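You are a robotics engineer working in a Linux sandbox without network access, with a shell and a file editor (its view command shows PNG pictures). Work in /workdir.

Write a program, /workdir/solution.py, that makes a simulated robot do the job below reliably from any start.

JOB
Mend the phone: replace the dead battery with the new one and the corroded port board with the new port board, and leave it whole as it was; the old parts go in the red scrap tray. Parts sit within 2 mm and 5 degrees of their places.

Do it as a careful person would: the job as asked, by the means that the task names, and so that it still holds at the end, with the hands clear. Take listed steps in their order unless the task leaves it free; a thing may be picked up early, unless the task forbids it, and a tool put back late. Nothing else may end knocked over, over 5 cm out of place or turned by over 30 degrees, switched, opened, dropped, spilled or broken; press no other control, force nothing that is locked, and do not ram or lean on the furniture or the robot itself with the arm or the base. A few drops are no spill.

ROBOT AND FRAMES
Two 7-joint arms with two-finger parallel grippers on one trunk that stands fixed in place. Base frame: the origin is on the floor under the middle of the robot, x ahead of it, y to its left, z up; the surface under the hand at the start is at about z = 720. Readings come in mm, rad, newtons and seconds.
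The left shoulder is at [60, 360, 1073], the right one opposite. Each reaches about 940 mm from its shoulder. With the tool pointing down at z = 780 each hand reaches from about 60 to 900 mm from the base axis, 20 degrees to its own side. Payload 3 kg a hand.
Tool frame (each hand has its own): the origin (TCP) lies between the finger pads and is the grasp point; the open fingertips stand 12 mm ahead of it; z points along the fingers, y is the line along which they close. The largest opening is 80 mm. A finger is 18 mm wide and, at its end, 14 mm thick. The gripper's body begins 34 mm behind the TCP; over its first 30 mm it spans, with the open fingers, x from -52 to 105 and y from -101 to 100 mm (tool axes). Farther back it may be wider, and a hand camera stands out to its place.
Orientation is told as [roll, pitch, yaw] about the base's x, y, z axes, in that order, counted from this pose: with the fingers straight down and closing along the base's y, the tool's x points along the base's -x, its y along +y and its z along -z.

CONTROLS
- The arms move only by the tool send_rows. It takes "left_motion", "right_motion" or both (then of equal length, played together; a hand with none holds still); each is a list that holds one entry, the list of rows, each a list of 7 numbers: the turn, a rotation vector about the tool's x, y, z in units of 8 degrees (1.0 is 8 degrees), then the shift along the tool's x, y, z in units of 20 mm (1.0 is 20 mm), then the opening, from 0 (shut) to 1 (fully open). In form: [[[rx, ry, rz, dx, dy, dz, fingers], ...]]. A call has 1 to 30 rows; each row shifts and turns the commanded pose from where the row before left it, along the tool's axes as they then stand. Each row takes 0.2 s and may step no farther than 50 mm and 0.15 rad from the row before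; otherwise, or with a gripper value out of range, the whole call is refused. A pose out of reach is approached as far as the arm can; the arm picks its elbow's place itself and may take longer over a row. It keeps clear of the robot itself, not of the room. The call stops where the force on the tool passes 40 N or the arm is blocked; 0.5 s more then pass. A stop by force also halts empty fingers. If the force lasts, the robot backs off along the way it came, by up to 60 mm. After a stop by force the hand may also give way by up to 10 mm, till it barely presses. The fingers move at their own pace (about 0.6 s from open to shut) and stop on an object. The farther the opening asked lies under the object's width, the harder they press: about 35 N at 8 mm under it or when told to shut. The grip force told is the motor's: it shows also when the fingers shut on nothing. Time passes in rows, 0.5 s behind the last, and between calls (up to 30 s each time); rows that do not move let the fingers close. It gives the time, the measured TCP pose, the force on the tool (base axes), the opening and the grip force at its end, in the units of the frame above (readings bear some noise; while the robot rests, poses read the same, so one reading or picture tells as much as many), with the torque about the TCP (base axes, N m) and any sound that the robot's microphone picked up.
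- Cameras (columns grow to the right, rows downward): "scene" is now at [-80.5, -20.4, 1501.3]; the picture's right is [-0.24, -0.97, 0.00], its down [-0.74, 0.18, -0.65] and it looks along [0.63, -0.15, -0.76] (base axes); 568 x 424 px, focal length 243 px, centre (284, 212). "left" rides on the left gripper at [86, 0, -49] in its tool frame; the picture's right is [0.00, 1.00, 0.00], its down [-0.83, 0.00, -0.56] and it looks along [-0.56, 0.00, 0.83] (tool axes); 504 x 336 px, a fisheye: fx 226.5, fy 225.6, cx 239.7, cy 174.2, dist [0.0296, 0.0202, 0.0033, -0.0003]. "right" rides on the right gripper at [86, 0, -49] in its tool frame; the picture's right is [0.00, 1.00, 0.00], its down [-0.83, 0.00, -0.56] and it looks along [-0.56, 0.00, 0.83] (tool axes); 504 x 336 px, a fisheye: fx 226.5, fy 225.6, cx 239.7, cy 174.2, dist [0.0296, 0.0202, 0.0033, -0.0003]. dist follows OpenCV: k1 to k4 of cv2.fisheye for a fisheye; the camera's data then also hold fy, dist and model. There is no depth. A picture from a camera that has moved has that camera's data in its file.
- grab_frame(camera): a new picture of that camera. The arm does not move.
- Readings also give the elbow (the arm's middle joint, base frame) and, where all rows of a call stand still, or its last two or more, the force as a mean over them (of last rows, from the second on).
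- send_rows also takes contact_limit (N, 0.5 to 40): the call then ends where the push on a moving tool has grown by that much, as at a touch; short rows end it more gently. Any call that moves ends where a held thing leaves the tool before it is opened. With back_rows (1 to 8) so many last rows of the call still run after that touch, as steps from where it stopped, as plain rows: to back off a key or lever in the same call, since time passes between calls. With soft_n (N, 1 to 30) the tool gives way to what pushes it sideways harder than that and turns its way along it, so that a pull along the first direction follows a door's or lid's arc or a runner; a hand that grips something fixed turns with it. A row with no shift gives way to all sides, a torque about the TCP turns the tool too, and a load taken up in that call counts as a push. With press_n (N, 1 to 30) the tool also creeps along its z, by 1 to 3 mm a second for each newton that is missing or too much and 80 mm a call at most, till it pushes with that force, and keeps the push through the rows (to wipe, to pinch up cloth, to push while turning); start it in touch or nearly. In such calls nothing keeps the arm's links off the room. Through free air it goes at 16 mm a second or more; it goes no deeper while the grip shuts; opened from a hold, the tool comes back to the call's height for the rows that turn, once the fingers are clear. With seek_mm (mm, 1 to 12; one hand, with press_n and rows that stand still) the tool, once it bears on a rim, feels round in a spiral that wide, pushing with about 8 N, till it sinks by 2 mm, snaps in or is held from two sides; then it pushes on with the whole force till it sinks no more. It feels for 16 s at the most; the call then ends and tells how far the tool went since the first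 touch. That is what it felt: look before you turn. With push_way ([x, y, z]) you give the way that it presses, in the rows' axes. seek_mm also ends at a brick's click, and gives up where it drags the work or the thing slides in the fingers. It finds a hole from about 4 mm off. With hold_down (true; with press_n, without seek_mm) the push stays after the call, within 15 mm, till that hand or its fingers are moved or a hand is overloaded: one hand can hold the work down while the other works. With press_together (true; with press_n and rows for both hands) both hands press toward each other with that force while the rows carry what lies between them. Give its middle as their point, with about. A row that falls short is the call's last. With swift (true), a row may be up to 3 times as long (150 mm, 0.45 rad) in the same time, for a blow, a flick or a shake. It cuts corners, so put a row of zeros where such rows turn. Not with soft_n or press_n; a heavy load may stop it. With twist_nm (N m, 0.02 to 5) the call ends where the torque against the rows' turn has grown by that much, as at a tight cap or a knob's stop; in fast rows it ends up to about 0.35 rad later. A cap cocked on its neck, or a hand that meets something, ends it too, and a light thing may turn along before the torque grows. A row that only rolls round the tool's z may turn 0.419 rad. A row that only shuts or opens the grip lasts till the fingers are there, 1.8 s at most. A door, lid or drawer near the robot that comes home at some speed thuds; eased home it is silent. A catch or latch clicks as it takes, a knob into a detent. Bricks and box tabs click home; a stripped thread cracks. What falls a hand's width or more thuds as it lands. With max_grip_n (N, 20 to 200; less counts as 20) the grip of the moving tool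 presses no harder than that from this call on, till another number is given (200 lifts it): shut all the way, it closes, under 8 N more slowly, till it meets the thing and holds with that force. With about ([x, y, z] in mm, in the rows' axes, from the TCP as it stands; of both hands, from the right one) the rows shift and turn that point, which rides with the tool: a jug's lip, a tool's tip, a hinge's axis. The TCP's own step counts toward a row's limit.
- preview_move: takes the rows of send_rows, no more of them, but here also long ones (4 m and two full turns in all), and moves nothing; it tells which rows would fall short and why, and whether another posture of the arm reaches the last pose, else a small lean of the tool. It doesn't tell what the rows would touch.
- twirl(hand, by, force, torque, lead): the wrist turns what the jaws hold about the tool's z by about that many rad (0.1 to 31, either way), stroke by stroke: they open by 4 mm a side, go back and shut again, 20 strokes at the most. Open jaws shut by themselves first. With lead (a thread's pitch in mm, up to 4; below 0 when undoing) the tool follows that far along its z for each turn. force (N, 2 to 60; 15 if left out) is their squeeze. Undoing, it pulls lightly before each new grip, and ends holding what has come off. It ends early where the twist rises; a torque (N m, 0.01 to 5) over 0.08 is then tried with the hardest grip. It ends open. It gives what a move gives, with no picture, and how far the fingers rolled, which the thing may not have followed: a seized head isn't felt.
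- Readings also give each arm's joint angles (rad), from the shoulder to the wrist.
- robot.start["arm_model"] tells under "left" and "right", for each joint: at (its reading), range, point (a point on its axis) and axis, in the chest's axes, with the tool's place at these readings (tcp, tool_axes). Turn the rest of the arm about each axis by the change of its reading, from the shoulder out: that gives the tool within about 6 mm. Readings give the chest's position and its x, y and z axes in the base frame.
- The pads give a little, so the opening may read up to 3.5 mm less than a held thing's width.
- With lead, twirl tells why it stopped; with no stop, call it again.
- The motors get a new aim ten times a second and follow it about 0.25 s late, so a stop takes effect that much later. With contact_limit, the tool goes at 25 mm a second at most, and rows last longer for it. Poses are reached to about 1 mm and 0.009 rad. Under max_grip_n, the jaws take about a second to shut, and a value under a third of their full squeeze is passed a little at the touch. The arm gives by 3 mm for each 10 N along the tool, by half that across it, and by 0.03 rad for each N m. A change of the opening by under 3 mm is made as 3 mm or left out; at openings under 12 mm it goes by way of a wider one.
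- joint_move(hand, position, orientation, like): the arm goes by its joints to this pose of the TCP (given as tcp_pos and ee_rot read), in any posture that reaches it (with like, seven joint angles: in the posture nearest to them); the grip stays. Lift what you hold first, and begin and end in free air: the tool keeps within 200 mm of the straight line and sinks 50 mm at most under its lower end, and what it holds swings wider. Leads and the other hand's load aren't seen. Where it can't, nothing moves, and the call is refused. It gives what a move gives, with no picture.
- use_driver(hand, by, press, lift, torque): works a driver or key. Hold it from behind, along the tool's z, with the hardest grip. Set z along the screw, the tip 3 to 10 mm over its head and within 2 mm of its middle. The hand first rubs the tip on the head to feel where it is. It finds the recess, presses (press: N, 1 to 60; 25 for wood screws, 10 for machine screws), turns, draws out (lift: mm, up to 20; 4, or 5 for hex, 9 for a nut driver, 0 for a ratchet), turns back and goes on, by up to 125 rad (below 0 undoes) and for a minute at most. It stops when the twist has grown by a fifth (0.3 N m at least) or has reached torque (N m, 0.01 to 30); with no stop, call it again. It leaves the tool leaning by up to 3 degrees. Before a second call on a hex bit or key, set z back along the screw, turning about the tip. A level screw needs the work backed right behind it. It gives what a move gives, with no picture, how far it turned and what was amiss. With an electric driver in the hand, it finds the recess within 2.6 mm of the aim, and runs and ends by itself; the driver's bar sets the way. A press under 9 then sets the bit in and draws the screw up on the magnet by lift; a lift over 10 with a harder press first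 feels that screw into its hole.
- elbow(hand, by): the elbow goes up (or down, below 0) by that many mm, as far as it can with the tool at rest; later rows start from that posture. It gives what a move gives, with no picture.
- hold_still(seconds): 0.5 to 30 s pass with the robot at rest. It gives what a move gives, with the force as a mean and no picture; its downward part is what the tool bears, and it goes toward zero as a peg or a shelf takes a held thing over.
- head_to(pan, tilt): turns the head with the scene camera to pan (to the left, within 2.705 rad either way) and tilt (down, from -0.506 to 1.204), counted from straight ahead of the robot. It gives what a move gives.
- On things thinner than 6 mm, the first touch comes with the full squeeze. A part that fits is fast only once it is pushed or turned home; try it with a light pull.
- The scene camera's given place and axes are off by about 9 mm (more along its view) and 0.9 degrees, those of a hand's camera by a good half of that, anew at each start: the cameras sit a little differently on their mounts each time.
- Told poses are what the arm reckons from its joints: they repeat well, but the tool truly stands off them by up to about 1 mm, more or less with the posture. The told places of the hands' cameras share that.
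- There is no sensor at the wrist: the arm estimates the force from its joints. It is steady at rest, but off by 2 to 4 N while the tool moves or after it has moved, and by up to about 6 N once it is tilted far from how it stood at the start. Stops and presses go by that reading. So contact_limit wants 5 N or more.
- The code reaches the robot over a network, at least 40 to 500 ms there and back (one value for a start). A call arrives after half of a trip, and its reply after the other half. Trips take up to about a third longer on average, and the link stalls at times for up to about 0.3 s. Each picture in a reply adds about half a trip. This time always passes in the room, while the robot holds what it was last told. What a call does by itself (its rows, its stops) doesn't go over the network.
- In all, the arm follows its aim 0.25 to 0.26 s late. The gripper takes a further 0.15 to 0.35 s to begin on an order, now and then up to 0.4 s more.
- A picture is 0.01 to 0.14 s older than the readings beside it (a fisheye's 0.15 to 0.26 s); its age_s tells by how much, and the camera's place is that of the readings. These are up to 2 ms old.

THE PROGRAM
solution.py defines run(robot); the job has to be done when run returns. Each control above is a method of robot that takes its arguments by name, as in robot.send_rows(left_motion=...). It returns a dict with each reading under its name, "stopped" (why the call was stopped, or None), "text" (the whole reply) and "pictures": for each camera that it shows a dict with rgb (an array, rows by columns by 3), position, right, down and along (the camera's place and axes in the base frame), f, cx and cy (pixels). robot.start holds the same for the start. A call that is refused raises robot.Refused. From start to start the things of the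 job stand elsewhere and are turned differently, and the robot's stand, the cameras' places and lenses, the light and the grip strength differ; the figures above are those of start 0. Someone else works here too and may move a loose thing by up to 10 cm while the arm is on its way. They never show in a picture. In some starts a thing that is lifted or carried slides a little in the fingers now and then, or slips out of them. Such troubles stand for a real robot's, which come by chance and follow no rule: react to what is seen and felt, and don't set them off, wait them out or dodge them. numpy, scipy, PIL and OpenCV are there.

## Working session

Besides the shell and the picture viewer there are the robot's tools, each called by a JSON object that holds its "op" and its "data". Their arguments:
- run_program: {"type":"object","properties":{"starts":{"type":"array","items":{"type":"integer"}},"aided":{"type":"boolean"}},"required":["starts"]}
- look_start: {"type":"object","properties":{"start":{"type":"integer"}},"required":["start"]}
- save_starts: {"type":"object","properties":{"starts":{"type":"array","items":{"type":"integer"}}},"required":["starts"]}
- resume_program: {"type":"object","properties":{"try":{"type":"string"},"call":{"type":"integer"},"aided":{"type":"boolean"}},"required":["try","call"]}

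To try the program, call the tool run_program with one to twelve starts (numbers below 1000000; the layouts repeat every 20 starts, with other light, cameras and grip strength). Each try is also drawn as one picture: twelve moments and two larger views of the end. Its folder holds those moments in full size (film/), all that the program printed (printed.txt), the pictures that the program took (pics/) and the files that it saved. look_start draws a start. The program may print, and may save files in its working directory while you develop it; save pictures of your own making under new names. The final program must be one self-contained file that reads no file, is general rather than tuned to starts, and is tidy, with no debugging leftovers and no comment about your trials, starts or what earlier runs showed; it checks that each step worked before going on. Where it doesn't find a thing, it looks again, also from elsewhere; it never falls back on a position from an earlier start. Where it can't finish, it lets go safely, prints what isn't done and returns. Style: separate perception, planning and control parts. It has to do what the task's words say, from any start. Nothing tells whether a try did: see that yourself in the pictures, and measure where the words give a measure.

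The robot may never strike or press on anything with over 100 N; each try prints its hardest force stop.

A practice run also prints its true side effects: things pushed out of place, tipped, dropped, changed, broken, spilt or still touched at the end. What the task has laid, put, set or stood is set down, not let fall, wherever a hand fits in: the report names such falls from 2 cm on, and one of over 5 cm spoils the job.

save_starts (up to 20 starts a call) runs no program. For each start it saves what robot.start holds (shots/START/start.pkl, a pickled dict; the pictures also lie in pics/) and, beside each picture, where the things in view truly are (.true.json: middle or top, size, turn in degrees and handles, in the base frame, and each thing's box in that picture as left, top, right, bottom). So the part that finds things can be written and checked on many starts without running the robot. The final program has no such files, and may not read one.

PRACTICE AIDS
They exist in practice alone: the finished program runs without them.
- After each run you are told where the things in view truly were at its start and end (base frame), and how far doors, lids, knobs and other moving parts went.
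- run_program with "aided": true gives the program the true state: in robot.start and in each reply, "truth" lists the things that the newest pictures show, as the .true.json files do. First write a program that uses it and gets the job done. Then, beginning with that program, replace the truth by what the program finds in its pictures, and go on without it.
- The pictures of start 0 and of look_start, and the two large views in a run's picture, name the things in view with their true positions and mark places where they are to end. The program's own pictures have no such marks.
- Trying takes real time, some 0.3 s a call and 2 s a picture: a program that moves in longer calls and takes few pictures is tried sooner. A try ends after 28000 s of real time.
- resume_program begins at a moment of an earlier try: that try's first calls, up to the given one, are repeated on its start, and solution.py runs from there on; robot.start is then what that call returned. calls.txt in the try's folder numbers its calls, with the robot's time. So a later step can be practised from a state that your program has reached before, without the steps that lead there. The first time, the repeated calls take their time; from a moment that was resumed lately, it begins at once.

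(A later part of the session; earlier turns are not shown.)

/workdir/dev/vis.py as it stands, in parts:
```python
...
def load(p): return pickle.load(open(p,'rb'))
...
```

```bash
cd /workdir && cat dev/hooks.py && cat dev/e7.py && cat dev/pv.py dev/g4.py dev/g5.py dev/vis.py
```

```text
# ---- development hooks
import pickle as _pk
np.set_printoptions(suppress=True, linewidth=200, precision=2)
def desc(T): return np.r_[T[:3,3],np.degrees(Rotation.from_matrix(T[:3,:3]@(FINGERS_DOWN[:3,:3] if T[2,2]<0 else np.eye(3))).as_euler('xyz'))].round(1)
class Spy:
    def __init__(s, r): s.r=r; s.start=r.start; s.Refused=r.Refused; s.last=r.start; s.n=0; s.tag=''; s.truth={}
    def __getattr__(s, k):
        f=getattr(s.r,k)
        def call(**kw):
            d=f(**kw); s.n+=1
            for t in d.get('truth') or []: s.truth[t['name']]=t
            if 'left_tcp_pos' in d: s.last=d
            if k=='grab_frame':
                h=kw['camera']; P=dict(d['pictures'][h]); P['truth']=d.get('truth'); P['tag']=s.tag
                if h!='scene':
                    P['tcp']=np.array(s.last[h+'_tcp_pos']); P['R']=Rotation.from_euler('xyz',s.last[h+'_ee_rot']).as_matrix()@FINGERS_DOWN[:3,:3]; P['open']=s.last[h+'_opening']
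                _pk.dump(P,open('p%03d.pkl'%s.n,'wb')); LOG.write('%d pic %s %s\n'%(s.n,h,s.tag))
            elif k=='send_rows':
                h='left' if 'left_motion' in kw else 'right'
                LOG.write('%d t%.0f %s n%d %s %s o%.1f g%.0f F%s %s %s %s\n'%(s.n,d['t'],h[0],len(kw[h+'_motion'][0]),np.array(d[h+'_tcp_pos']),np.degrees(d[h+'_ee_rot']).round(1),d[h+'_opening'],d[h+'_gripper_force'],np.array(d[h+'_ft_force']),'CL' if 'contact_limit' in kw else '',d.get('heard',''),(d['stopped'] or '').replace('the force on the tool ','')[8:70]))
            LOG.flush()
            return d
        return call
LOG=open('log.txt','w')
def run(robot):
    robot=Spy(robot); a=Arm(robot,'right'); b=Arm(robot,'left')
    b.move(pose(390,360,1050)@FINGERS_DOWN)
    PH=pose(609.2,-17.5,720.1,np.pi)
    def G(T,lift): return T@pose(z=12+lift)@ACROSS
    a.move(G(PH,220))
    def views(tag,T):
        robot.tag=tag; a.grip=80
        for yaw,back,h in ((0,0,25),(0,45,45),(90,20,35),(130,45,45),(-60,0,30),(-140,30,40),(-100,45,45)):
            t=T@pose(yaw=np.radians(yaw))@pose(y=-back,z=12+h)@ACROSS
            a.move(at_height(t,max(t[2,3],800))); a.move(t); a.look(); a.move(at_height(t,max(t[2,3],800)))
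    def take(T,w,lift,touch=False):
        robot.tag='take'; a.grip=w
        a.move(at_height(G(T,0),800)); a.settle(G(T,9))
        if touch: a.lower(G(T,-3)[2,3])
        else: a.lower(G(T,lift)[2,3],1)
        a.close(); a.look(); held=inverse(a.tool)@T
        a.move(at_height(a.aim,781),5); a.look(); return held
    def put(T,held,w,push=None):
        robot.tag='put'; t=T@inverse(held)
        a.move(at_height(t,781),25); a.settle(raised(t,7)); a.look(); a.lower(t[2,3]-4); a.look(); a.open_to(w); a.move(at_height(a.aim,790),15); a.look()
        if push:
            a.open_to(20); a.settle(G(T,push+5)); a.lower(G(T,push-3)[2,3]); print(a.push_till_snap()); a.move(at_height(a.aim,800),10); a.look()
    S={'cover':PH@pose(0,0,35),'coil':PH@pose(0,-6,35.5),'spk':PH@pose(0,-49,35.5)}
    K={'cover':pose(735,10,720,np.pi),'coil':pose(620,-160,720,np.pi),'spk':pose(485,25,720,np.pi)}
    NB,NP=pose(451.4,-166.7,730,np.radians(-145)),pose(410.4,-91.7,730,np.radians(-160))
    views('nb',NB); views('np',NP)
    put(K['cover'],take(S['cover'],70,1.5),70); views('open1',PH@pose(z=40))
    put(K['coil'],take(S['coil'],62,1.8),62)
    put(K['spk'],take(S['spk'],62,1.8),62); views('spk',K['spk']); views('open2',PH@pose(y=-25,z=40))
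    put(pose(805,-175,724,np.pi),take(S['coil'],47,1.8,True),54)
    put(pose(805,-110,724,np.pi),take(S['spk'],47,1.8,True),54); views('open3',PH@pose(y=20,z=40))
    put(S['spk'],take(NP,54,0.8),52); put(S['coil'],take(NB,54,1.2),52); views('open4',PH@pose(y=-25,z=40))
    put(S['spk'],take(K['spk'],62,1.8),62,6.2); put(S['coil'],take(K['coil'],62,1.8),62,6.2); put(S['cover'],take(K['cover'],70,1.8),70,8.8)
import pickle, glob, sys
for f in ('a_geometry','b_models','c_percept'): exec(open('/workdir/src/%s.py'%f).read())
from vis import save, grid, big, load
np.set_printoptions(suppress=True,linewidth=170,precision=2)
def fingers(T,op):
    return placed([b for s in (1,-1) for b in (box(24,20,-12,14.5,y=s*(op/2+7.5)),box(30,44,-40,-2,y=s*(op/2+20)))],T)
def V(f,mount=NOMINAL_MOUNT):
    P=load('/workdir/runs/'+f+'.pkl'); T=np.eye(4); T[:3,:3]=P['R']; T[:3,3]=P['tcp']
    v=View(P,T,mount,fingers(T,P['open'])); v.P=P; v.name=f; return v
def desc(T): return np.r_[T[:3,3],np.degrees(Rotation.from_matrix(T[:3,:3]).as_euler('xyz'))].round(2)
def draw(v,items,s=3,pad=15,size=None):
    im=big(np.clip(v.rgb,0,255).astype(np.uint8),s); allp=[]
    for m,T in items:
        M=match_edges(v,m,T,1.5); uv=v.project(transform(T,M.points)); allp.append(uv); ok=(abs(M.misses(v,T))<1)&(M.weights>0)
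        for q,o in zip(uv,ok): cv2.circle(im,tuple(np.rint((q+.5)*s-.5).astype(int).tolist()),1,(0,255,0) if o else (255,0,255),-1)
    if size:
        c=np.concatenate(allp); c=(c.max(0)+c.min(0))/2*s if len(c) else np.array([250,170])*s
        im=cv2.getRectSubPix(im,size,tuple(np.rint(c)+.5))
    return im[::-1,::-1]
def peredge(model,obs,usez=True):
    """obs: list of (view,pose). per edge offset and dz"""
    for e in model.edges:
        m=Model('',model.size,[e],model.solids); rows=[];b=[]
        ring=np.ptp(e.normals[:,0])>1
        for v,T in obs:
            M=match_edges(v,m,T,3)
            if not len(M.points): continue
            d=np.linalg.norm(e.points[None,:,-1,:2]-M.points[:,None,:2],axis=2).argmin(1); N=e.normals[d]; r=M.misses(v,T)
            J=[(EdgeMatches(M.points+dd*.1,M.pixels,M.normals,M.weights).misses(v,T)-r)*10 for dd in [N,np.array([0,0,1.])]+([np.array([1.,0,0]),np.array([0,1.,0])] if ring else [])]
            k=M.weights>.3; rows.append(np.array(J).T[k]); b.append(r[k])
        if not rows: print('none'); continue
        A=np.concatenate(rows);b=np.concatenate(b)
        o=least_squares(lambda x:np.r_[A@x+b,x[1]*(.3 if usez else 100)],np.zeros(A.shape[1]),loss='soft_l1',f_scale=.3)
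        print(e.points[:,-1].mean(0).round(1),'ring' if ring else e.normals[0,:2].round(),'off,dz',o.x.round(2),'n',len(b),'res %.2f -> %.2f'%(np.median(abs(b)),np.median(abs(o.fun))))
from pv import *
import json
def truth(n):
    d={}
    for c in ('scene','left','right'):
        for t in json.load(open('/workdir/shots/%d/pics/000_%s.true.json'%(n,c)))['things']: d[t['name']]=t
    return d
def TP(t):
    c=t.get('centre',t.get('top')); z=t['foot_top_z'][0] if 'foot_top_z' in t else 720
    return pose(c[0],c[1],z,np.radians(t['yaw']))
if __name__=='__main__':
  for n in range(20):
    d=truth(n); PH=at_height(TP(d['back cover']),720); s=load('/workdir/shots/%d/start.pkl'%n)
    r=lambda k: desc(inverse(PH)@TP(d[k]))[[0,1,5]].round().astype(int) if k in d else None
    L=TP(d['leaflet']) if 'leaflet' in d else pose(); cl=[]
    for k in [k for k in ('new battery','new port board') if k in d]:
        p=transform(inverse(L)@TP(d[k]),[[-30,110,0],[30,110,0],[100,35,0],[-100,35,0]]); cl.append(round(-96.5-p[:,1].max()))
    print(n,desc(PH)[[0,1,5]],'mat',r('new parts mat'),'nb',r('new battery'),'np',r('new port board'),'tray',r('red scrap tray'),'leaf',r('leaflet'),cl,s['head pan, tilt'],[k for k in d if k not in('new parts mat','new battery','new port board','red scrap tray','leaflet','back cover','clamped phone')])
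  save(grid([load('/workdir/shots/%d/start.pkl'%n)['pictures']['scene']['rgb'][60:330,130:470] for n in range(20)],5),'a')
  save(big(load('/workdir/runs/009_start0/scene.pkl')['rgb'],2),'b')
from g4 import *
import time
for n in range(20):
    d=truth(n); v=View(load('/workdir/shots/%d/start.pkl'%n)['pictures']['scene'])
    for m,k in ((CLOSED_PHONE,'back cover'),(TRAY,'red scrap tray'),(LEAFLET,'leaflet')):
        t=time.time(); T=at_height(TP(d[k]),720) if k in d else pose(0,0,720)
        if m is LEAFLET: T=T@pose(y=-96.5)
        c=candidates(v,m,np.array([650,0,720.]),480,3); o=[]
        for g in c:
            f=fit([v],m,g,FLAT,(4,2,1.5)); e=f.pose[:2,3]-T[:2,3]; o.append('(%4d %4d %4d) %.2f'%(*e,np.degrees(wrapped(yaw_of(f.pose)-yaw_of(T))),f.score))
        print(n,m.name[:5].ljust(5),' | '.join(o),'%.1fs'%(time.time()-t))
import numpy as np, cv2, pickle
from PIL import Image
def load(p): return pickle.load(open(p,'rb'))
def project(P,X):
    X=np.asarray(X,float)-P['position']
    x=X@P['right'];y=X@P['down'];z=X@P['along']
    if P.get('model')=='fisheye':
        r=np.hypot(x,y)+1e-12; th=np.arctan2(r,z); k=P['dist']; t2=th*th
        td=th*(1+t2*(k[0]+t2*(k[1]+t2*(k[2]+t2*k[3]))))
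        return np.stack([P['cx']+P['f']*td*x/r,P['cy']+P['fy']*td*y/r],-1)
    return np.stack([P['cx']+P['f']*x/z,P['cy']+P['f']*y/z],-1)
def ray(P,uv):
    uv=np.asarray(uv,float)
    x=(uv[...,0]-P['cx'])/P['f'];y=(uv[...,1]-P['cy'])/P.get('fy',P['f'])
    if P.get('model')=='fisheye':
        td=np.hypot(x,y)+1e-12; th=td.copy(); k=P['dist']
        for i in range(20):
            t2=th*th; th=td/(1+t2*(k[0]+t2*(k[1]+t2*(k[2]+t2*k[3]))))
        v=np.stack([np.sin(th)*x/td,np.sin(th)*y/td,np.cos(th)],-1)
    else:
        v=np.stack([x,y,np.ones_like(x)],-1); v/=np.linalg.norm(v,axis=-1,keepdims=True)
    return v@np.array([P['right'],P['down'],P['along']])
def onplane(P,uv,z):
    r=ray(P,uv); return P['position']+r*((z-P['position'][2])/r[...,2])[...,None]
def warp(P,o,ex,ey,w,h,s):
    u,v=np.meshgrid((np.arange(int(w*s))+.5)/s-w/2,(np.arange(int(h*s))+.5)/s-h/2)
    X=np.array(o,float)+u[...,None]*np.array(ex,float)+v[...,None]*np.array(ey,float)
    uv=project(P,X).astype(np.float32)
    return cv2.remap(P['rgb'],uv[...,0],uv[...,1],cv2.INTER_CUBIC)
def save(a,n): Image.fromarray(np.ascontiguousarray(a)).save('/workdir/my/'+n+'.png')
def big(a,s=2): return cv2.resize(a,None,fx=s,fy=s,interpolation=cv2.INTER_CUBIC)
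def grid(ims,c):
    ims=list(ims)
    while len(ims)%c: ims.append(np.zeros_like(ims[0]))
    return np.vstack([np.hstack(ims[i:i+c]) for i in range(0,len(ims),c)])
```

```bash
cd /workdir && cat dev/g10.py dev/g11.py; ls runs/010_start0 | head -20; sed -n 100,175p runs/010_start0/log.txt; python3 -c "
import pickle
s=pickle.load(open('shots/0/start.pkl','rb'))
print(s.keys()); print(s['text'][:1500]); print(s['arm_model'])
print({k:v for k,v in s['pictures']['left'].items() if k!='rgb'})
"; cat shots/0/pics/000_scene.true.json
```

```text
from g2 import *
import time
PH=pose(609.2,-17.5,720.1,np.radians(180.1))
NB,NP=pose(450.8,-166.2,730,np.radians(-145)),pose(409.6,-91.5,730,np.radians(-160))
for mm,T,ns in ((NEW_BATTERY,NB,(5,9,17,34,130)),(NEW_BATTERY,PH@COIL.seat,(309,316)),(NEW_BOARD,NP,(34,38,46,5,130)),(NEW_BOARD,PH@SPEAKER.seat,(289,316,190)),(OLD_BOARD,PH@SPEAKER.seat,(186,190,194,154,316)),(OLD_BOARD,pose(805,-110,724,np.pi),(244,)),(NEW_BOARD,pose(805,-110,724,np.pi),(244,)),(OLD_BOARD,NP,(38,)),(DEAD_BATTERY,pose(805,-175,724,np.pi),(229,244)),(DEAD_BATTERY,PH@COIL.seat,(186,190,316)),(COIL,pose(620,-160,720,np.pi),(130,229)),(COIL,PH@COIL.seat,(80,84,77,387)),(SPEAKER,PH@SPEAKER.seat,(80,84,358,371)),(SPEAKER,pose(485,25,720,np.pi),(154,161)),(COVER,pose(735,10,720,np.pi),(77,)),(PHONE,PH,(80,186,130,77))):
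    for v in VS(ns):
        t=time.time(); o=[]
        for g in candidates(v,mm,T[:3,3]+[30,30,0],130):
            f=fit([v],mm,g,FREE,(4,2,1.5)); e=desc(inverse(T)@f.pose); o.append('(%4d %4d %3d t%2d %4d) %.2f'%(*e[:3].round(),np.degrees(tilt_of(f.pose)),e[5],f.score))
        print(mm.name[:12].ljust(12),v.name[-3:],' | '.join(o),'%.1fs'%(time.time()-t))
from g2 import *
PH=pose(609.2,-17.5,720.1,np.radians(180.1))
NB,NP=pose(450.8,-166.2,730,np.radians(-145)),pose(409.6,-91.5,730,np.radians(-160))
ims=[]
for mm,T,ns in ((SPEAKER,PH@SPEAKER.seat,(80,84,88,358)),(OLD_BOARD,PH@SPEAKER.seat,(186,190,198)),(OLD_BOARD,pose(805.5,-110,724,np.pi),(244,)),(NEW_BATTERY,NB,(9,)),(NEW_BATTERY,NB@pose(y=-5,yaw=np.pi),(9,)),(NEW_BATTERY,PH@COIL.seat,(316,)),(NEW_BOARD,PH@SPEAKER.seat,(316,))):
    for v in VS(ns):
        s=fit([v],mm,T,FLAT,(3,1.5)); print(mm.name,desc(inverse(T)@s.pose),round(s.score,2)); ims.append(draw(v,[(mm,s.pose)],4,size=(480,480)))
save(grid(ims,4),'a')
calls.txt
film
film.png
log.txt
p005.pkl
p009.pkl
p013.pkl
p017.pkl
p022.pkl
p026.pkl
p030.pkl
p034.pkl
p038.pkl
p042.pkl
p046.pkl
p051.pkl
p055.pkl
p059.pkl
p066.pkl
p068.pkl
100 t147 r n1 [628.6 -40.1 812. ] [  0.2   0.1 -50. ] o79.4 g0 F[ 0.2  1.7 -0.9]   
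101 pic right open1
102 t148 r n1 [628.6 -40.1 812. ] [  0.2   0.1 -50. ] o79.4 g0 F[ 0.1  1.8 -0.9]   
103 t150 r n8 [654.3 -25.1 816.7] [ -0.2   0.  -10.2] o79.4 g0 F[ 0.8  0.1 -0.1]   
104 t151 r n1 [654.3 -25.  816.8] [ -0.2   0.  -10.3] o79.4 g0 F[ 0.8  0.1 -0.1]   
105 pic right open1
106 t152 r n1 [654.3 -25.1 816.8] [ -0.2   0.  -10.3] o79.4 g0 F[ 0.8  0.  -0.1]   
107 t157 r n20 [609.8 -12.  799.6] [-0.3  0.2 89.9] o61.4 g0 F[ 0.4  1.3 -0.2]   
108 t158 r n4 [609.8 -11.7 776.6] [-0.3  0.2 89.9] o61.4 g0 F[-0.2  1.2  0.4]   
109 t159 r n1 [608.7 -11.5 776.4] [-0.3  0.2 89.9] o61.4 g0 F[-0.4  1.3  0.3]   
110 t160 r n1 [609.7 -11.6 776.7] [-0.3  0.2 89.9] o61.4 g0 F[-0.6  1.5 -0.4]   
111 t161 r n1 [609.7 -11.6 776.6] [-0.3  0.2 89.9] o61.4 g0 F[-0.6  1.5 -0.4]   
112 t162 r n1 [609.7 -11.5 776.6] [-0.3  0.2 89.9] o61.4 g0 F[-0.7  1.5 -0.3]   
113 t162 r n1 [608.7 -11.4 776.8] [-0.3  0.2 89.9] o61.4 g0 F[-0.1  1.4 -0.6]   
114 t163 r n1 [608.7 -11.4 776.8] [-0.3  0.2 89.9] o61.4 g0 F[-0.1  1.3 -0.6]   
115 t164 r n1 [608.7 -11.4 776.8] [-0.3  0.2 89.9] o61.4 g0 F[-0.1  1.3 -0.7]   
116 t165 r n1 [609.8 -11.6 775.7] [-0.3  0.2 89.9] o61.4 g0 F[-0.2  1.2 -1. ]   
117 t167 r n7 [610.  -11.6 769.4] [-0.3  0.2 89.9] o61.4 g0 F[-0.4  1.6 -0.8] CL  
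118 t169 r n4 [609.5 -11.6 769.3] [-0.2  0.2 89.9] o52.4 g21 F[ 0.1  1.5 -0.9]  pop 
119 pic right take
120 t171 r n4 [609.2 -11.5 781.1] [-0.2  0.2 89.9] o52.4 g20 F[ 0.4  1.6 -0.7]   
121 pic right take
122 t174 r n10 [ 621.2 -160.4  780.6] [-0.2  0.2 89.9] o52.4 g20 F[0.1 1.3 0.6]   
123 t176 r n7 [ 621.6 -160.1  740.7] [-0.2  0.2 89.9] o52.4 g20 F[ 2.   1.  -0.3]   
124 t177 r n1 [ 620.3 -160.2  740.8] [-0.2  0.2 89.9] o52.4 g20 F[ 1.9  0.9 -0.4]   
125 pic right put
126 t181 r n19 [ 619.9 -160.4  733.7] [-0.2  0.2 89.9] o52.4 g20 F[1.3 1.8 0.4] CL  in row 16 (right hand): changed by as much as was asked; the c
127 pic right put
128 t183 r n3 [ 619.9 -160.4  733.7] [-0.2  0.2 89.9] o62.4 g0 F[1.1 1.8 0.5]   
129 t184 r n6 [ 619.8 -160.1  789.4] [-0.2  0.2 89.9] o62.4 g0 F[-0.1 -0.4 -0.6]   
130 pic right put
131 t187 r n8 [609.1  32.2 800.4] [-0.2  0.3 89.9] o62.4 g0 F[ 0.5  0.7 -0.2]   
132 t188 r n4 [609.7  31.3 776.8] [-0.2  0.2 89.9] o62.4 g0 F[0.5 0.2 1.3]   
133 t189 r n1 [609.8  31.3 776.1] [-0.2  0.2 89.9] o62.4 g0 F[ 0.3 -0.2  1. ]   
134 t190 r n1 [608.7  31.7 776.3] [-0.2  0.2 89.9] o62.4 g0 F[0.5 0.1 0.9]   
135 t191 r n1 [608.8  31.6 777.4] [-0.2  0.2 89.9] o62.4 g0 F[ 0.3 -0.1  0.4]   
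136 t192 r n1 [608.8  31.4 776.2] [-0.2  0.2 89.9] o62.4 g0 F[0.5 0.1 0.5]   
137 t193 r n1 [609.6  31.3 776.2] [-0.2  0.2 89.9] o62.4 g0 F[0.8 0.6 0. ]   
138 t195 r n8 [609.5  31.6 769.2] [-0.2  0.2 89.9] o62.4 g0 F[ 1.5  0.8 -0.1] CL  
139 t197 r n4 [609.3  31.6 769.3] [-0.2  0.2 89.9] o52.4 g20 F[1.4 0.9 0.1]   
140 pic right take
141 t199 r n4 [609.6  31.5 780.7] [-0.2  0.2 89.9] o52.4 g21 F[ 0.7  0.5 -1.8]  pop 
142 pic right take
143 t201 r n8 [485.4  25.  780.6] [-0.2  0.2 89.9] o52.4 g20 F[1.  0.6 0.4]   
144 t203 r n7 [485.6  25.6 740.8] [-0.2  0.2 89.9] o52.4 g21 F[-0.1  0.6 -0.2]   
145 t204 r n1 [485.4  24.2 740.8] [-0.2  0.2 89.9] o52.4 g20 F[ 0.2  0.6 -0.7]   
146 t205 r n1 [485.7  25.7 741. ] [-0.2  0.2 89.9] o52.4 g20 F[-0.1  0.3 -0.7]   
147 t206 r n1 [484.7  24.8 739.8] [-0.2  0.2 89.9] o52.4 g20 F[ 0.3  0.3 -0.8]   
148 t207 r n1 [484.8  25.  741. ] [-0.2  0.2 89.9] o52.4 g20 F[ 0.1  0.5 -1.2]   
149 pic right put
150 t210 r n20 [485.1  25.1 733.6] [-0.2  0.2 89.9] o52.4 g20 F[ 0.1 -0.1  0.7] CL  in row 15 (right hand): changed by as much as was asked; the c
151 pic right put
152 t212 r n3 [485.1  25.1 733.6] [-0.2  0.2 89.9] o62.4 g0 F[0.  0.1 0.5]   
153 t214 r n6 [484.9  24.7 790.2] [-0.2  0.2 89.9] o62.4 g0 F[ 0.   0.8 -0.7]   
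154 pic right put
155 t216 r n1 [485.6  24.9 799.8] [-0.2  0.2 89.9] o80.0 g0 F[ 1.2  0.9 -1.1]   
156 t217 r n2 [485.9  25.4 757.3] [-0.2  0.2 89.9] o80.0 g0 F[-0.2  2.   0.7]   
157 pic right spk
158 t218 r n2 [485.6  24.9 800.3] [-0.2  0.2 89.9] o80.0 g0 F[-0.1  0.8 -0.3]   
159 t219 r n2 [485.4  69.8 799.5] [-0.1  0.3 89.8] o80.0 g0 F[ 0.5  0.3 -0.4]   
160 t220 r n1 [485.3  70.4 777.2] [-0.2  0.2 89.9] o80.0 g0 F[0.4 1.3 0.6]   
161 pic right spk
162 t221 r n1 [485.6  69.6 799.3] [-0.2  0.2 89.9] o80.0 g0 F[-0.1  0.6 -0.5]   
163 t225 r n18 [465.5  25.1 800.1] [  -0.1    0.1 -179.9] o80.0 g0 F[-0.1  0.6 -0.3]   
164 t226 r n2 [465.7  25.1 766.4] [  -0.1    0.  -180. ] o80.0 g0 F[-0.1 -0.3 -0.1]   
165 pic right spk
166 t228 r n2 [465.3  24.6 799.8] [  -0.1    0.1 -180. ] o80.0 g0 F[ 0.2  0.9 -1.1]   
167 t230 r n8 [451.2  -3.9 800.3] [  -0.1   -0.1 -140. ] o80.0 g0 F[0.3 2.7 0.1]   
168 t231 r n1 [451.1  -3.6 776.6] [  -0.1   -0.1 -139.9] o80.0 g0 F[0.1 0.3 0.7]   
169 pic right spk
170 t232 r n1 [450.9  -4.3 800.3] [  -0.1    0.  -140. ] o80.0 g0 F[ 0.7  0.4 -0.4]   
171 t238 r n30 [481.9  22.1 800.2] [ 0.   0.1 50. ] o80.0 g0 F[ 0.5  1.5 -0.7]   
172 t241 r n8 [485.7  24.9 799.9] [-0.3 -0.1 29.9] o80.0 g0 F[-0.2 -0.6  0.3]   
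173 t242 r n2 [485.2  25.1 762.6] [-0.3 -0.1 30. ] o80.0 g0 F[-0.3  0.2 -0.3]   
174 pic right spk
175 t243 r n2 [485.2  24.7 799.9] [-0.1 -0.1 30. ] o80.0 g0 F[-0.2  0.8 -1.1]   
dict_keys(['stopped', 'text', 't', 'left_tcp_pos', 'left_ee_rot', 'left_ft_force', 'left_ft_torque', 'left_opening', 'left_gripper_force', 'left_joint angles', 'left_elbow', 'right_tcp_pos', 'right_ee_rot', 'right_ft_force', 'right_ft_torque', 'right_opening', 'right_gripper_force', 'right_joint angles', 'right_elbow', 'chest position', 'chest axes', 'head pan, tilt', 'pictures', 'arm_model'])
t: 0.0
left_tcp_pos: [506.3, 156.6, 1020.6]
left_ee_rot: [0.002, 0.0, 0.0]
left_ft_force: [0.0, 0.0, 0.0]
left_ft_torque: [0.0, 0.0, 0.0]
left_opening: 80.0
left_gripper_force: 0.1
left_joint angles: [0.339, -0.11, 0.089, 2.335, 0.01, 0.916, 0.419]
left_elbow: [101.9, 336.9, 1396.1]
right_tcp_pos: [477.2, -202.0, 1037.3]
right_ee_rot: [-0.002, 0.002, 0.002]
right_ft_force: [0.0, 0.0, 0.0]
right_ft_torque: [0.0, 0.0, 0.0]
right_opening: 80.0
right_gripper_force: 0.0
right_joint angles: [0.195, -0.265, 0.161, 2.45, 0.051, 0.956, 0.321]
right_elbow: [52.9, -348.1, 1398.9]
chest position: [-0.1, -0.1, 1072.8]
chest axes: [[1.0, 0.0, 0.0], [0.0, 1.0, 0.0], [0.0, 0.0, 1.0]]
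head pan, tilt: [-0.239, 0.86]
{'left': {'at': [0.33807, -0.10908, 0.08884, 2.33473, 0.011, 0.9156, 0.41905], 'range': [[-2.86234, 2.86234], [-1.72788, 1.72788], [-2.86234, 2.86234], [0.10472, 3.03687], [-2.86234, 2.86234], [-0.57596, 3.12414], [-3.64774, 2.07694]], 'point': [[60.0, 360.0, 0.0], [60.0, 360.0, 0.0], [27.5, 371.4, 314.1], [102.2, 337.4, 323.1], [425.8, 192.2, 154.5], [425.8, 192.2, 154.5], [506.2, 156.4, 47.5]], 'axis': [[0.0, 0.0, -1.0], [0.3316, 0.9434, 0.0], [0.1028, -0.0361, -0.9941], [0.4136, 0.9104, 0.0097], [-0.7244, 0.3226, 0.6093], [0.4075, 0.9132, 0.001], [-0.0004, -0.0009, 1.0]], 'slides': [False, False, False, False, False, False, False], 'tcp': [506.3, 156.5, -52.5], 'tool_axes': [[-1.0, 0.0007, -0.0004], [0.0007, 1.0, 0.0009], [0.0004, 0.0009, -1.0]]}, 'right': {'at': [0.196, -0.26616, 0.16127, 2.45062, 0.05027, 0.95574, 0.32079], 'range': [[-2.86234, 2.86234], [-1.72788, 1.72788], [-2.86234, 2.86234], [0.10472, 3.03687], [-2.86234, 2.86234], [-0.57596, 3.12414], [-3.64774, 2.07694]], 'point': [[60.0, -360.0, 0.0], [60.0, -360.0, 0.0], [-21.5, -376.2, 304.9], [53.0, -347.9, 326.3], [394.1, -229.7, 171.6], [394.1, -229.7, 171.6], [477.4, -202.0, 64.4]], 'axis': [[0.0, 0.0, 1.0], [-0.1948, 0.9808, 0.0], [-0.2579, -0.0512, 0.9648], [-0.3442, 0.9379, -0.0422], [0.7741, 0.2581, -0.578], [-0.317, 0.9484, -0.0012], [-0.0009, -0.0015, -1.0]], 'slides': [False, False, False, False, False, False, False], 'tcp': [477.3, -202.1, -35.6], 'tool_axes': [[-1.0, -0.0018, 0.0009], [-0.0018, 1.0, -0.0015], [-0.0009, -0.0015, -1.0]]}}
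{'position': array([ 420.8,  156.5, 1069.5]), 'right': array([6.e-04, 1.e+00, 7.e-04]), 'down': array([ 0.8273, -0.0009,  0.5617]), 'along': array([ 5.617e-01,  2.000e-04, -8.273e-01]), 'f': 226.5, 'cx': 239.7, 'cy': 174.2, 'fy': 225.6, 'dist': array([ 0.0296,  0.0202,  0.0033, -0.0003]), 'model': 'fisheye', 'age_s': 0.201}
{"time_s": 0.0, "things": [{"name": "new port board", "centre": [411.0, -92.0, 732.0], "size": [44.0, 19.0, 3.0], "yaw": -160.0, "tilt": 0, "foot_top_z": [730.0, 733.0], "box": [269, 238, 279, 248]}, {"name": "new battery", "centre": [452.0, -167.0, 732.0], "size": [44.0, 58.0, 5.0], "yaw": -145.0, "tilt": 0, "foot_top_z": [730.0, 735.0], "box": [282, 222, 300, 238]}, {"name": "back cover", "centre": [610.0, -18.0, 759.0], "size": [60.0, 126.0, 9.0], "yaw": -180.0, "tilt": 0, "foot_top_z": [755.0, 764.0], "box": [229, 195, 262, 212]}, {"name": "red scrap tray", "top": [805.0, -143.0, 724.0], "size": [124.0, 144.0], "yaw": -180.0}, {"name": "new parts mat", "centre": [435.0, -136.0, 725.0], "size": [130.0, 170.0, 10.0], "yaw": -151.0, "tilt": 0, "foot_top_z": [720.0, 730.0], "box": [257, 216, 311, 260]}, {"name": "leaflet", "centre": [648.0, -401.0, 853.0], "size": [420.0, 193.0, 265.0], "yaw": -180.0, "tilt": 0, "foot_top_z": [720.0, 985.0], "box": [296, 122, 380, 227]}, {"name": "clamped phone", "centre": [610.0, -27.0, 740.0], "size": [120.0, 188.0, 40.0], "yaw": -180.0, "tilt": 0, "foot_top_z": [720.0, 760.0], "box": [225, 193, 271, 224]}]}
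```

```bash
cd /workdir/dev && python3 g4.py
```

```text
0 [ 610.  -18. -180.] mat [175 118  29] nb [158 149  35] np [199  74  20] tray [-195  125    0] leaf [-38 383   0] [30, 99] [-0.239, 0.86] []
1 [ 560. -118. -180.] mat [194 106 -18] nb [205 139 -12] np [178  59 -27] tray [-195  125    0] leaf [ 71 339   0] [-10, 72] [-0.19, 0.874] []
2 [ 560.  -18. -180.] mat [184  39  -3] nb [186  74   3] np [181 -11 -12] tray [-195  125    0] leaf [ 26 358  12] [101, 184] [-0.03, 0.888] []
3 [ 560.  -18. -180.] mat [161 105   9] nb [155 139  15] np [169  55   0] tray [-195  125    0] leaf [-59 341  -3] [-20, 66] [-0.007, 0.892] ['camera bezel']
4 [ 560.  -68. -180.] mat [152 166   0] nb [151 201   6] np [152 116  -9] tray [-195  125    0] leaf [-103  377    1] [-28, 55] [-0.141, 0.866] []
5 [ 660.  -18. -180.] mat [178 159 -29] nb [195 189 -23] np [153 115 -38] tray [-195  125    0] leaf [-104  380    0] [-18, 63] [-0.056, 0.82] []
6 [ 560.  -18. -180.] mat None nb [202  36  -1] np [192 -49 -16] tray [-195  125    0] leaf [-75 377   9] [170, 254] [-0.016, 0.892] []
7 [718.  60. -90.] mat [198  28  14] nb [190  62  20] np [211 -20   5] tray [-195  125    0] leaf None [-72, -48] [0.079, 0.726] ['camera bezel', 'camera module', 'dual sim holder', 'ribbed drying mat', 'charge port board']
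8 [ 610.  -18. -180.] mat [174 116   9] nb [168 151  15] np [181  67   0] tray [-195  125    0] leaf [ 68 346   7] [-4, 81] [-0.03, 0.846] []
9 [ 560.  -18. -180.] mat [216  83  -3] nb [218 118   3] np [213  33 -12] tray [-195  125    0] leaf [ 29 372  10] [74, 156] [-0.236, 0.915] []
10 [ 660. -118. -180.] mat [189  80  14] nb [181 114  20] np [201  31   5] tray [-195  125    0] leaf [-63 321   0] [-3, 81] [-0.199, 0.806] []
11 [ 560.  -68. -180.] mat [191  32 -11] nb [197  67  -5] np [181 -17 -20] tray [-195  125    0] leaf [ 49 329   1] [56, 138] [-0.548, 0.991] []
12 [ 560.  -18. -180.] mat [164 103  -3] nb [166 138   3] np [162  53 -12] tray [-195  125    0] leaf [ 69 371   0] [25, 108] [-0.188, 0.841] []
13 [ 560.  -18. -180.] mat [199  75  -1] nb [199 110   5] np [198  25 -10] tray [-195  125    0] leaf [-18 392  -4] [56, 142] [-0.014, 0.918] []
14 [ 610.  -18. -180.] mat [176   8   4] nb [174  43  10] np [179 -42  -5] tray [-195  125    0] leaf [ 38 330  -5] [64, 152] [-0.11, 0.843] []
15 [ 560.  -18. -180.] mat [180  83  -8] nb [185 118  -2] np [172  34 -17] tray [-195  125    0] leaf [-20 361   1] [39, 120] [-0.031, 0.901] ['camera bezel', 'camera module']
16 [ 560. -118. -180.] mat [166 136 -10] nb [172 171  -4] np [157  87 -19] tray [-195  125    0] leaf [-98 385  -3] [-7, 74] [-0.293, 0.848] []
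17 [ 560.  -68. -180.] mat [192  36  14] nb [183  70  20] np [205 -13   5] tray [-195  125    0] leaf [ 52 369  -4] [80, 161] [-0.18, 0.878] []
18 [ 560.  -18. -180.] mat [214 121  -6] nb [218 156   0] np [209  71 -15] tray [-195  125    0] leaf [-78 375   8] [48, 132] [0.213, 1.072] []
19 [ 560.  -68. -180.] mat [181  25 -24] nb [196  57 -18] np [161 -21 -33] tray [-195  125    0] leaf [ 17 352   0] [85, 168] [-0.171, 0.88] []
```

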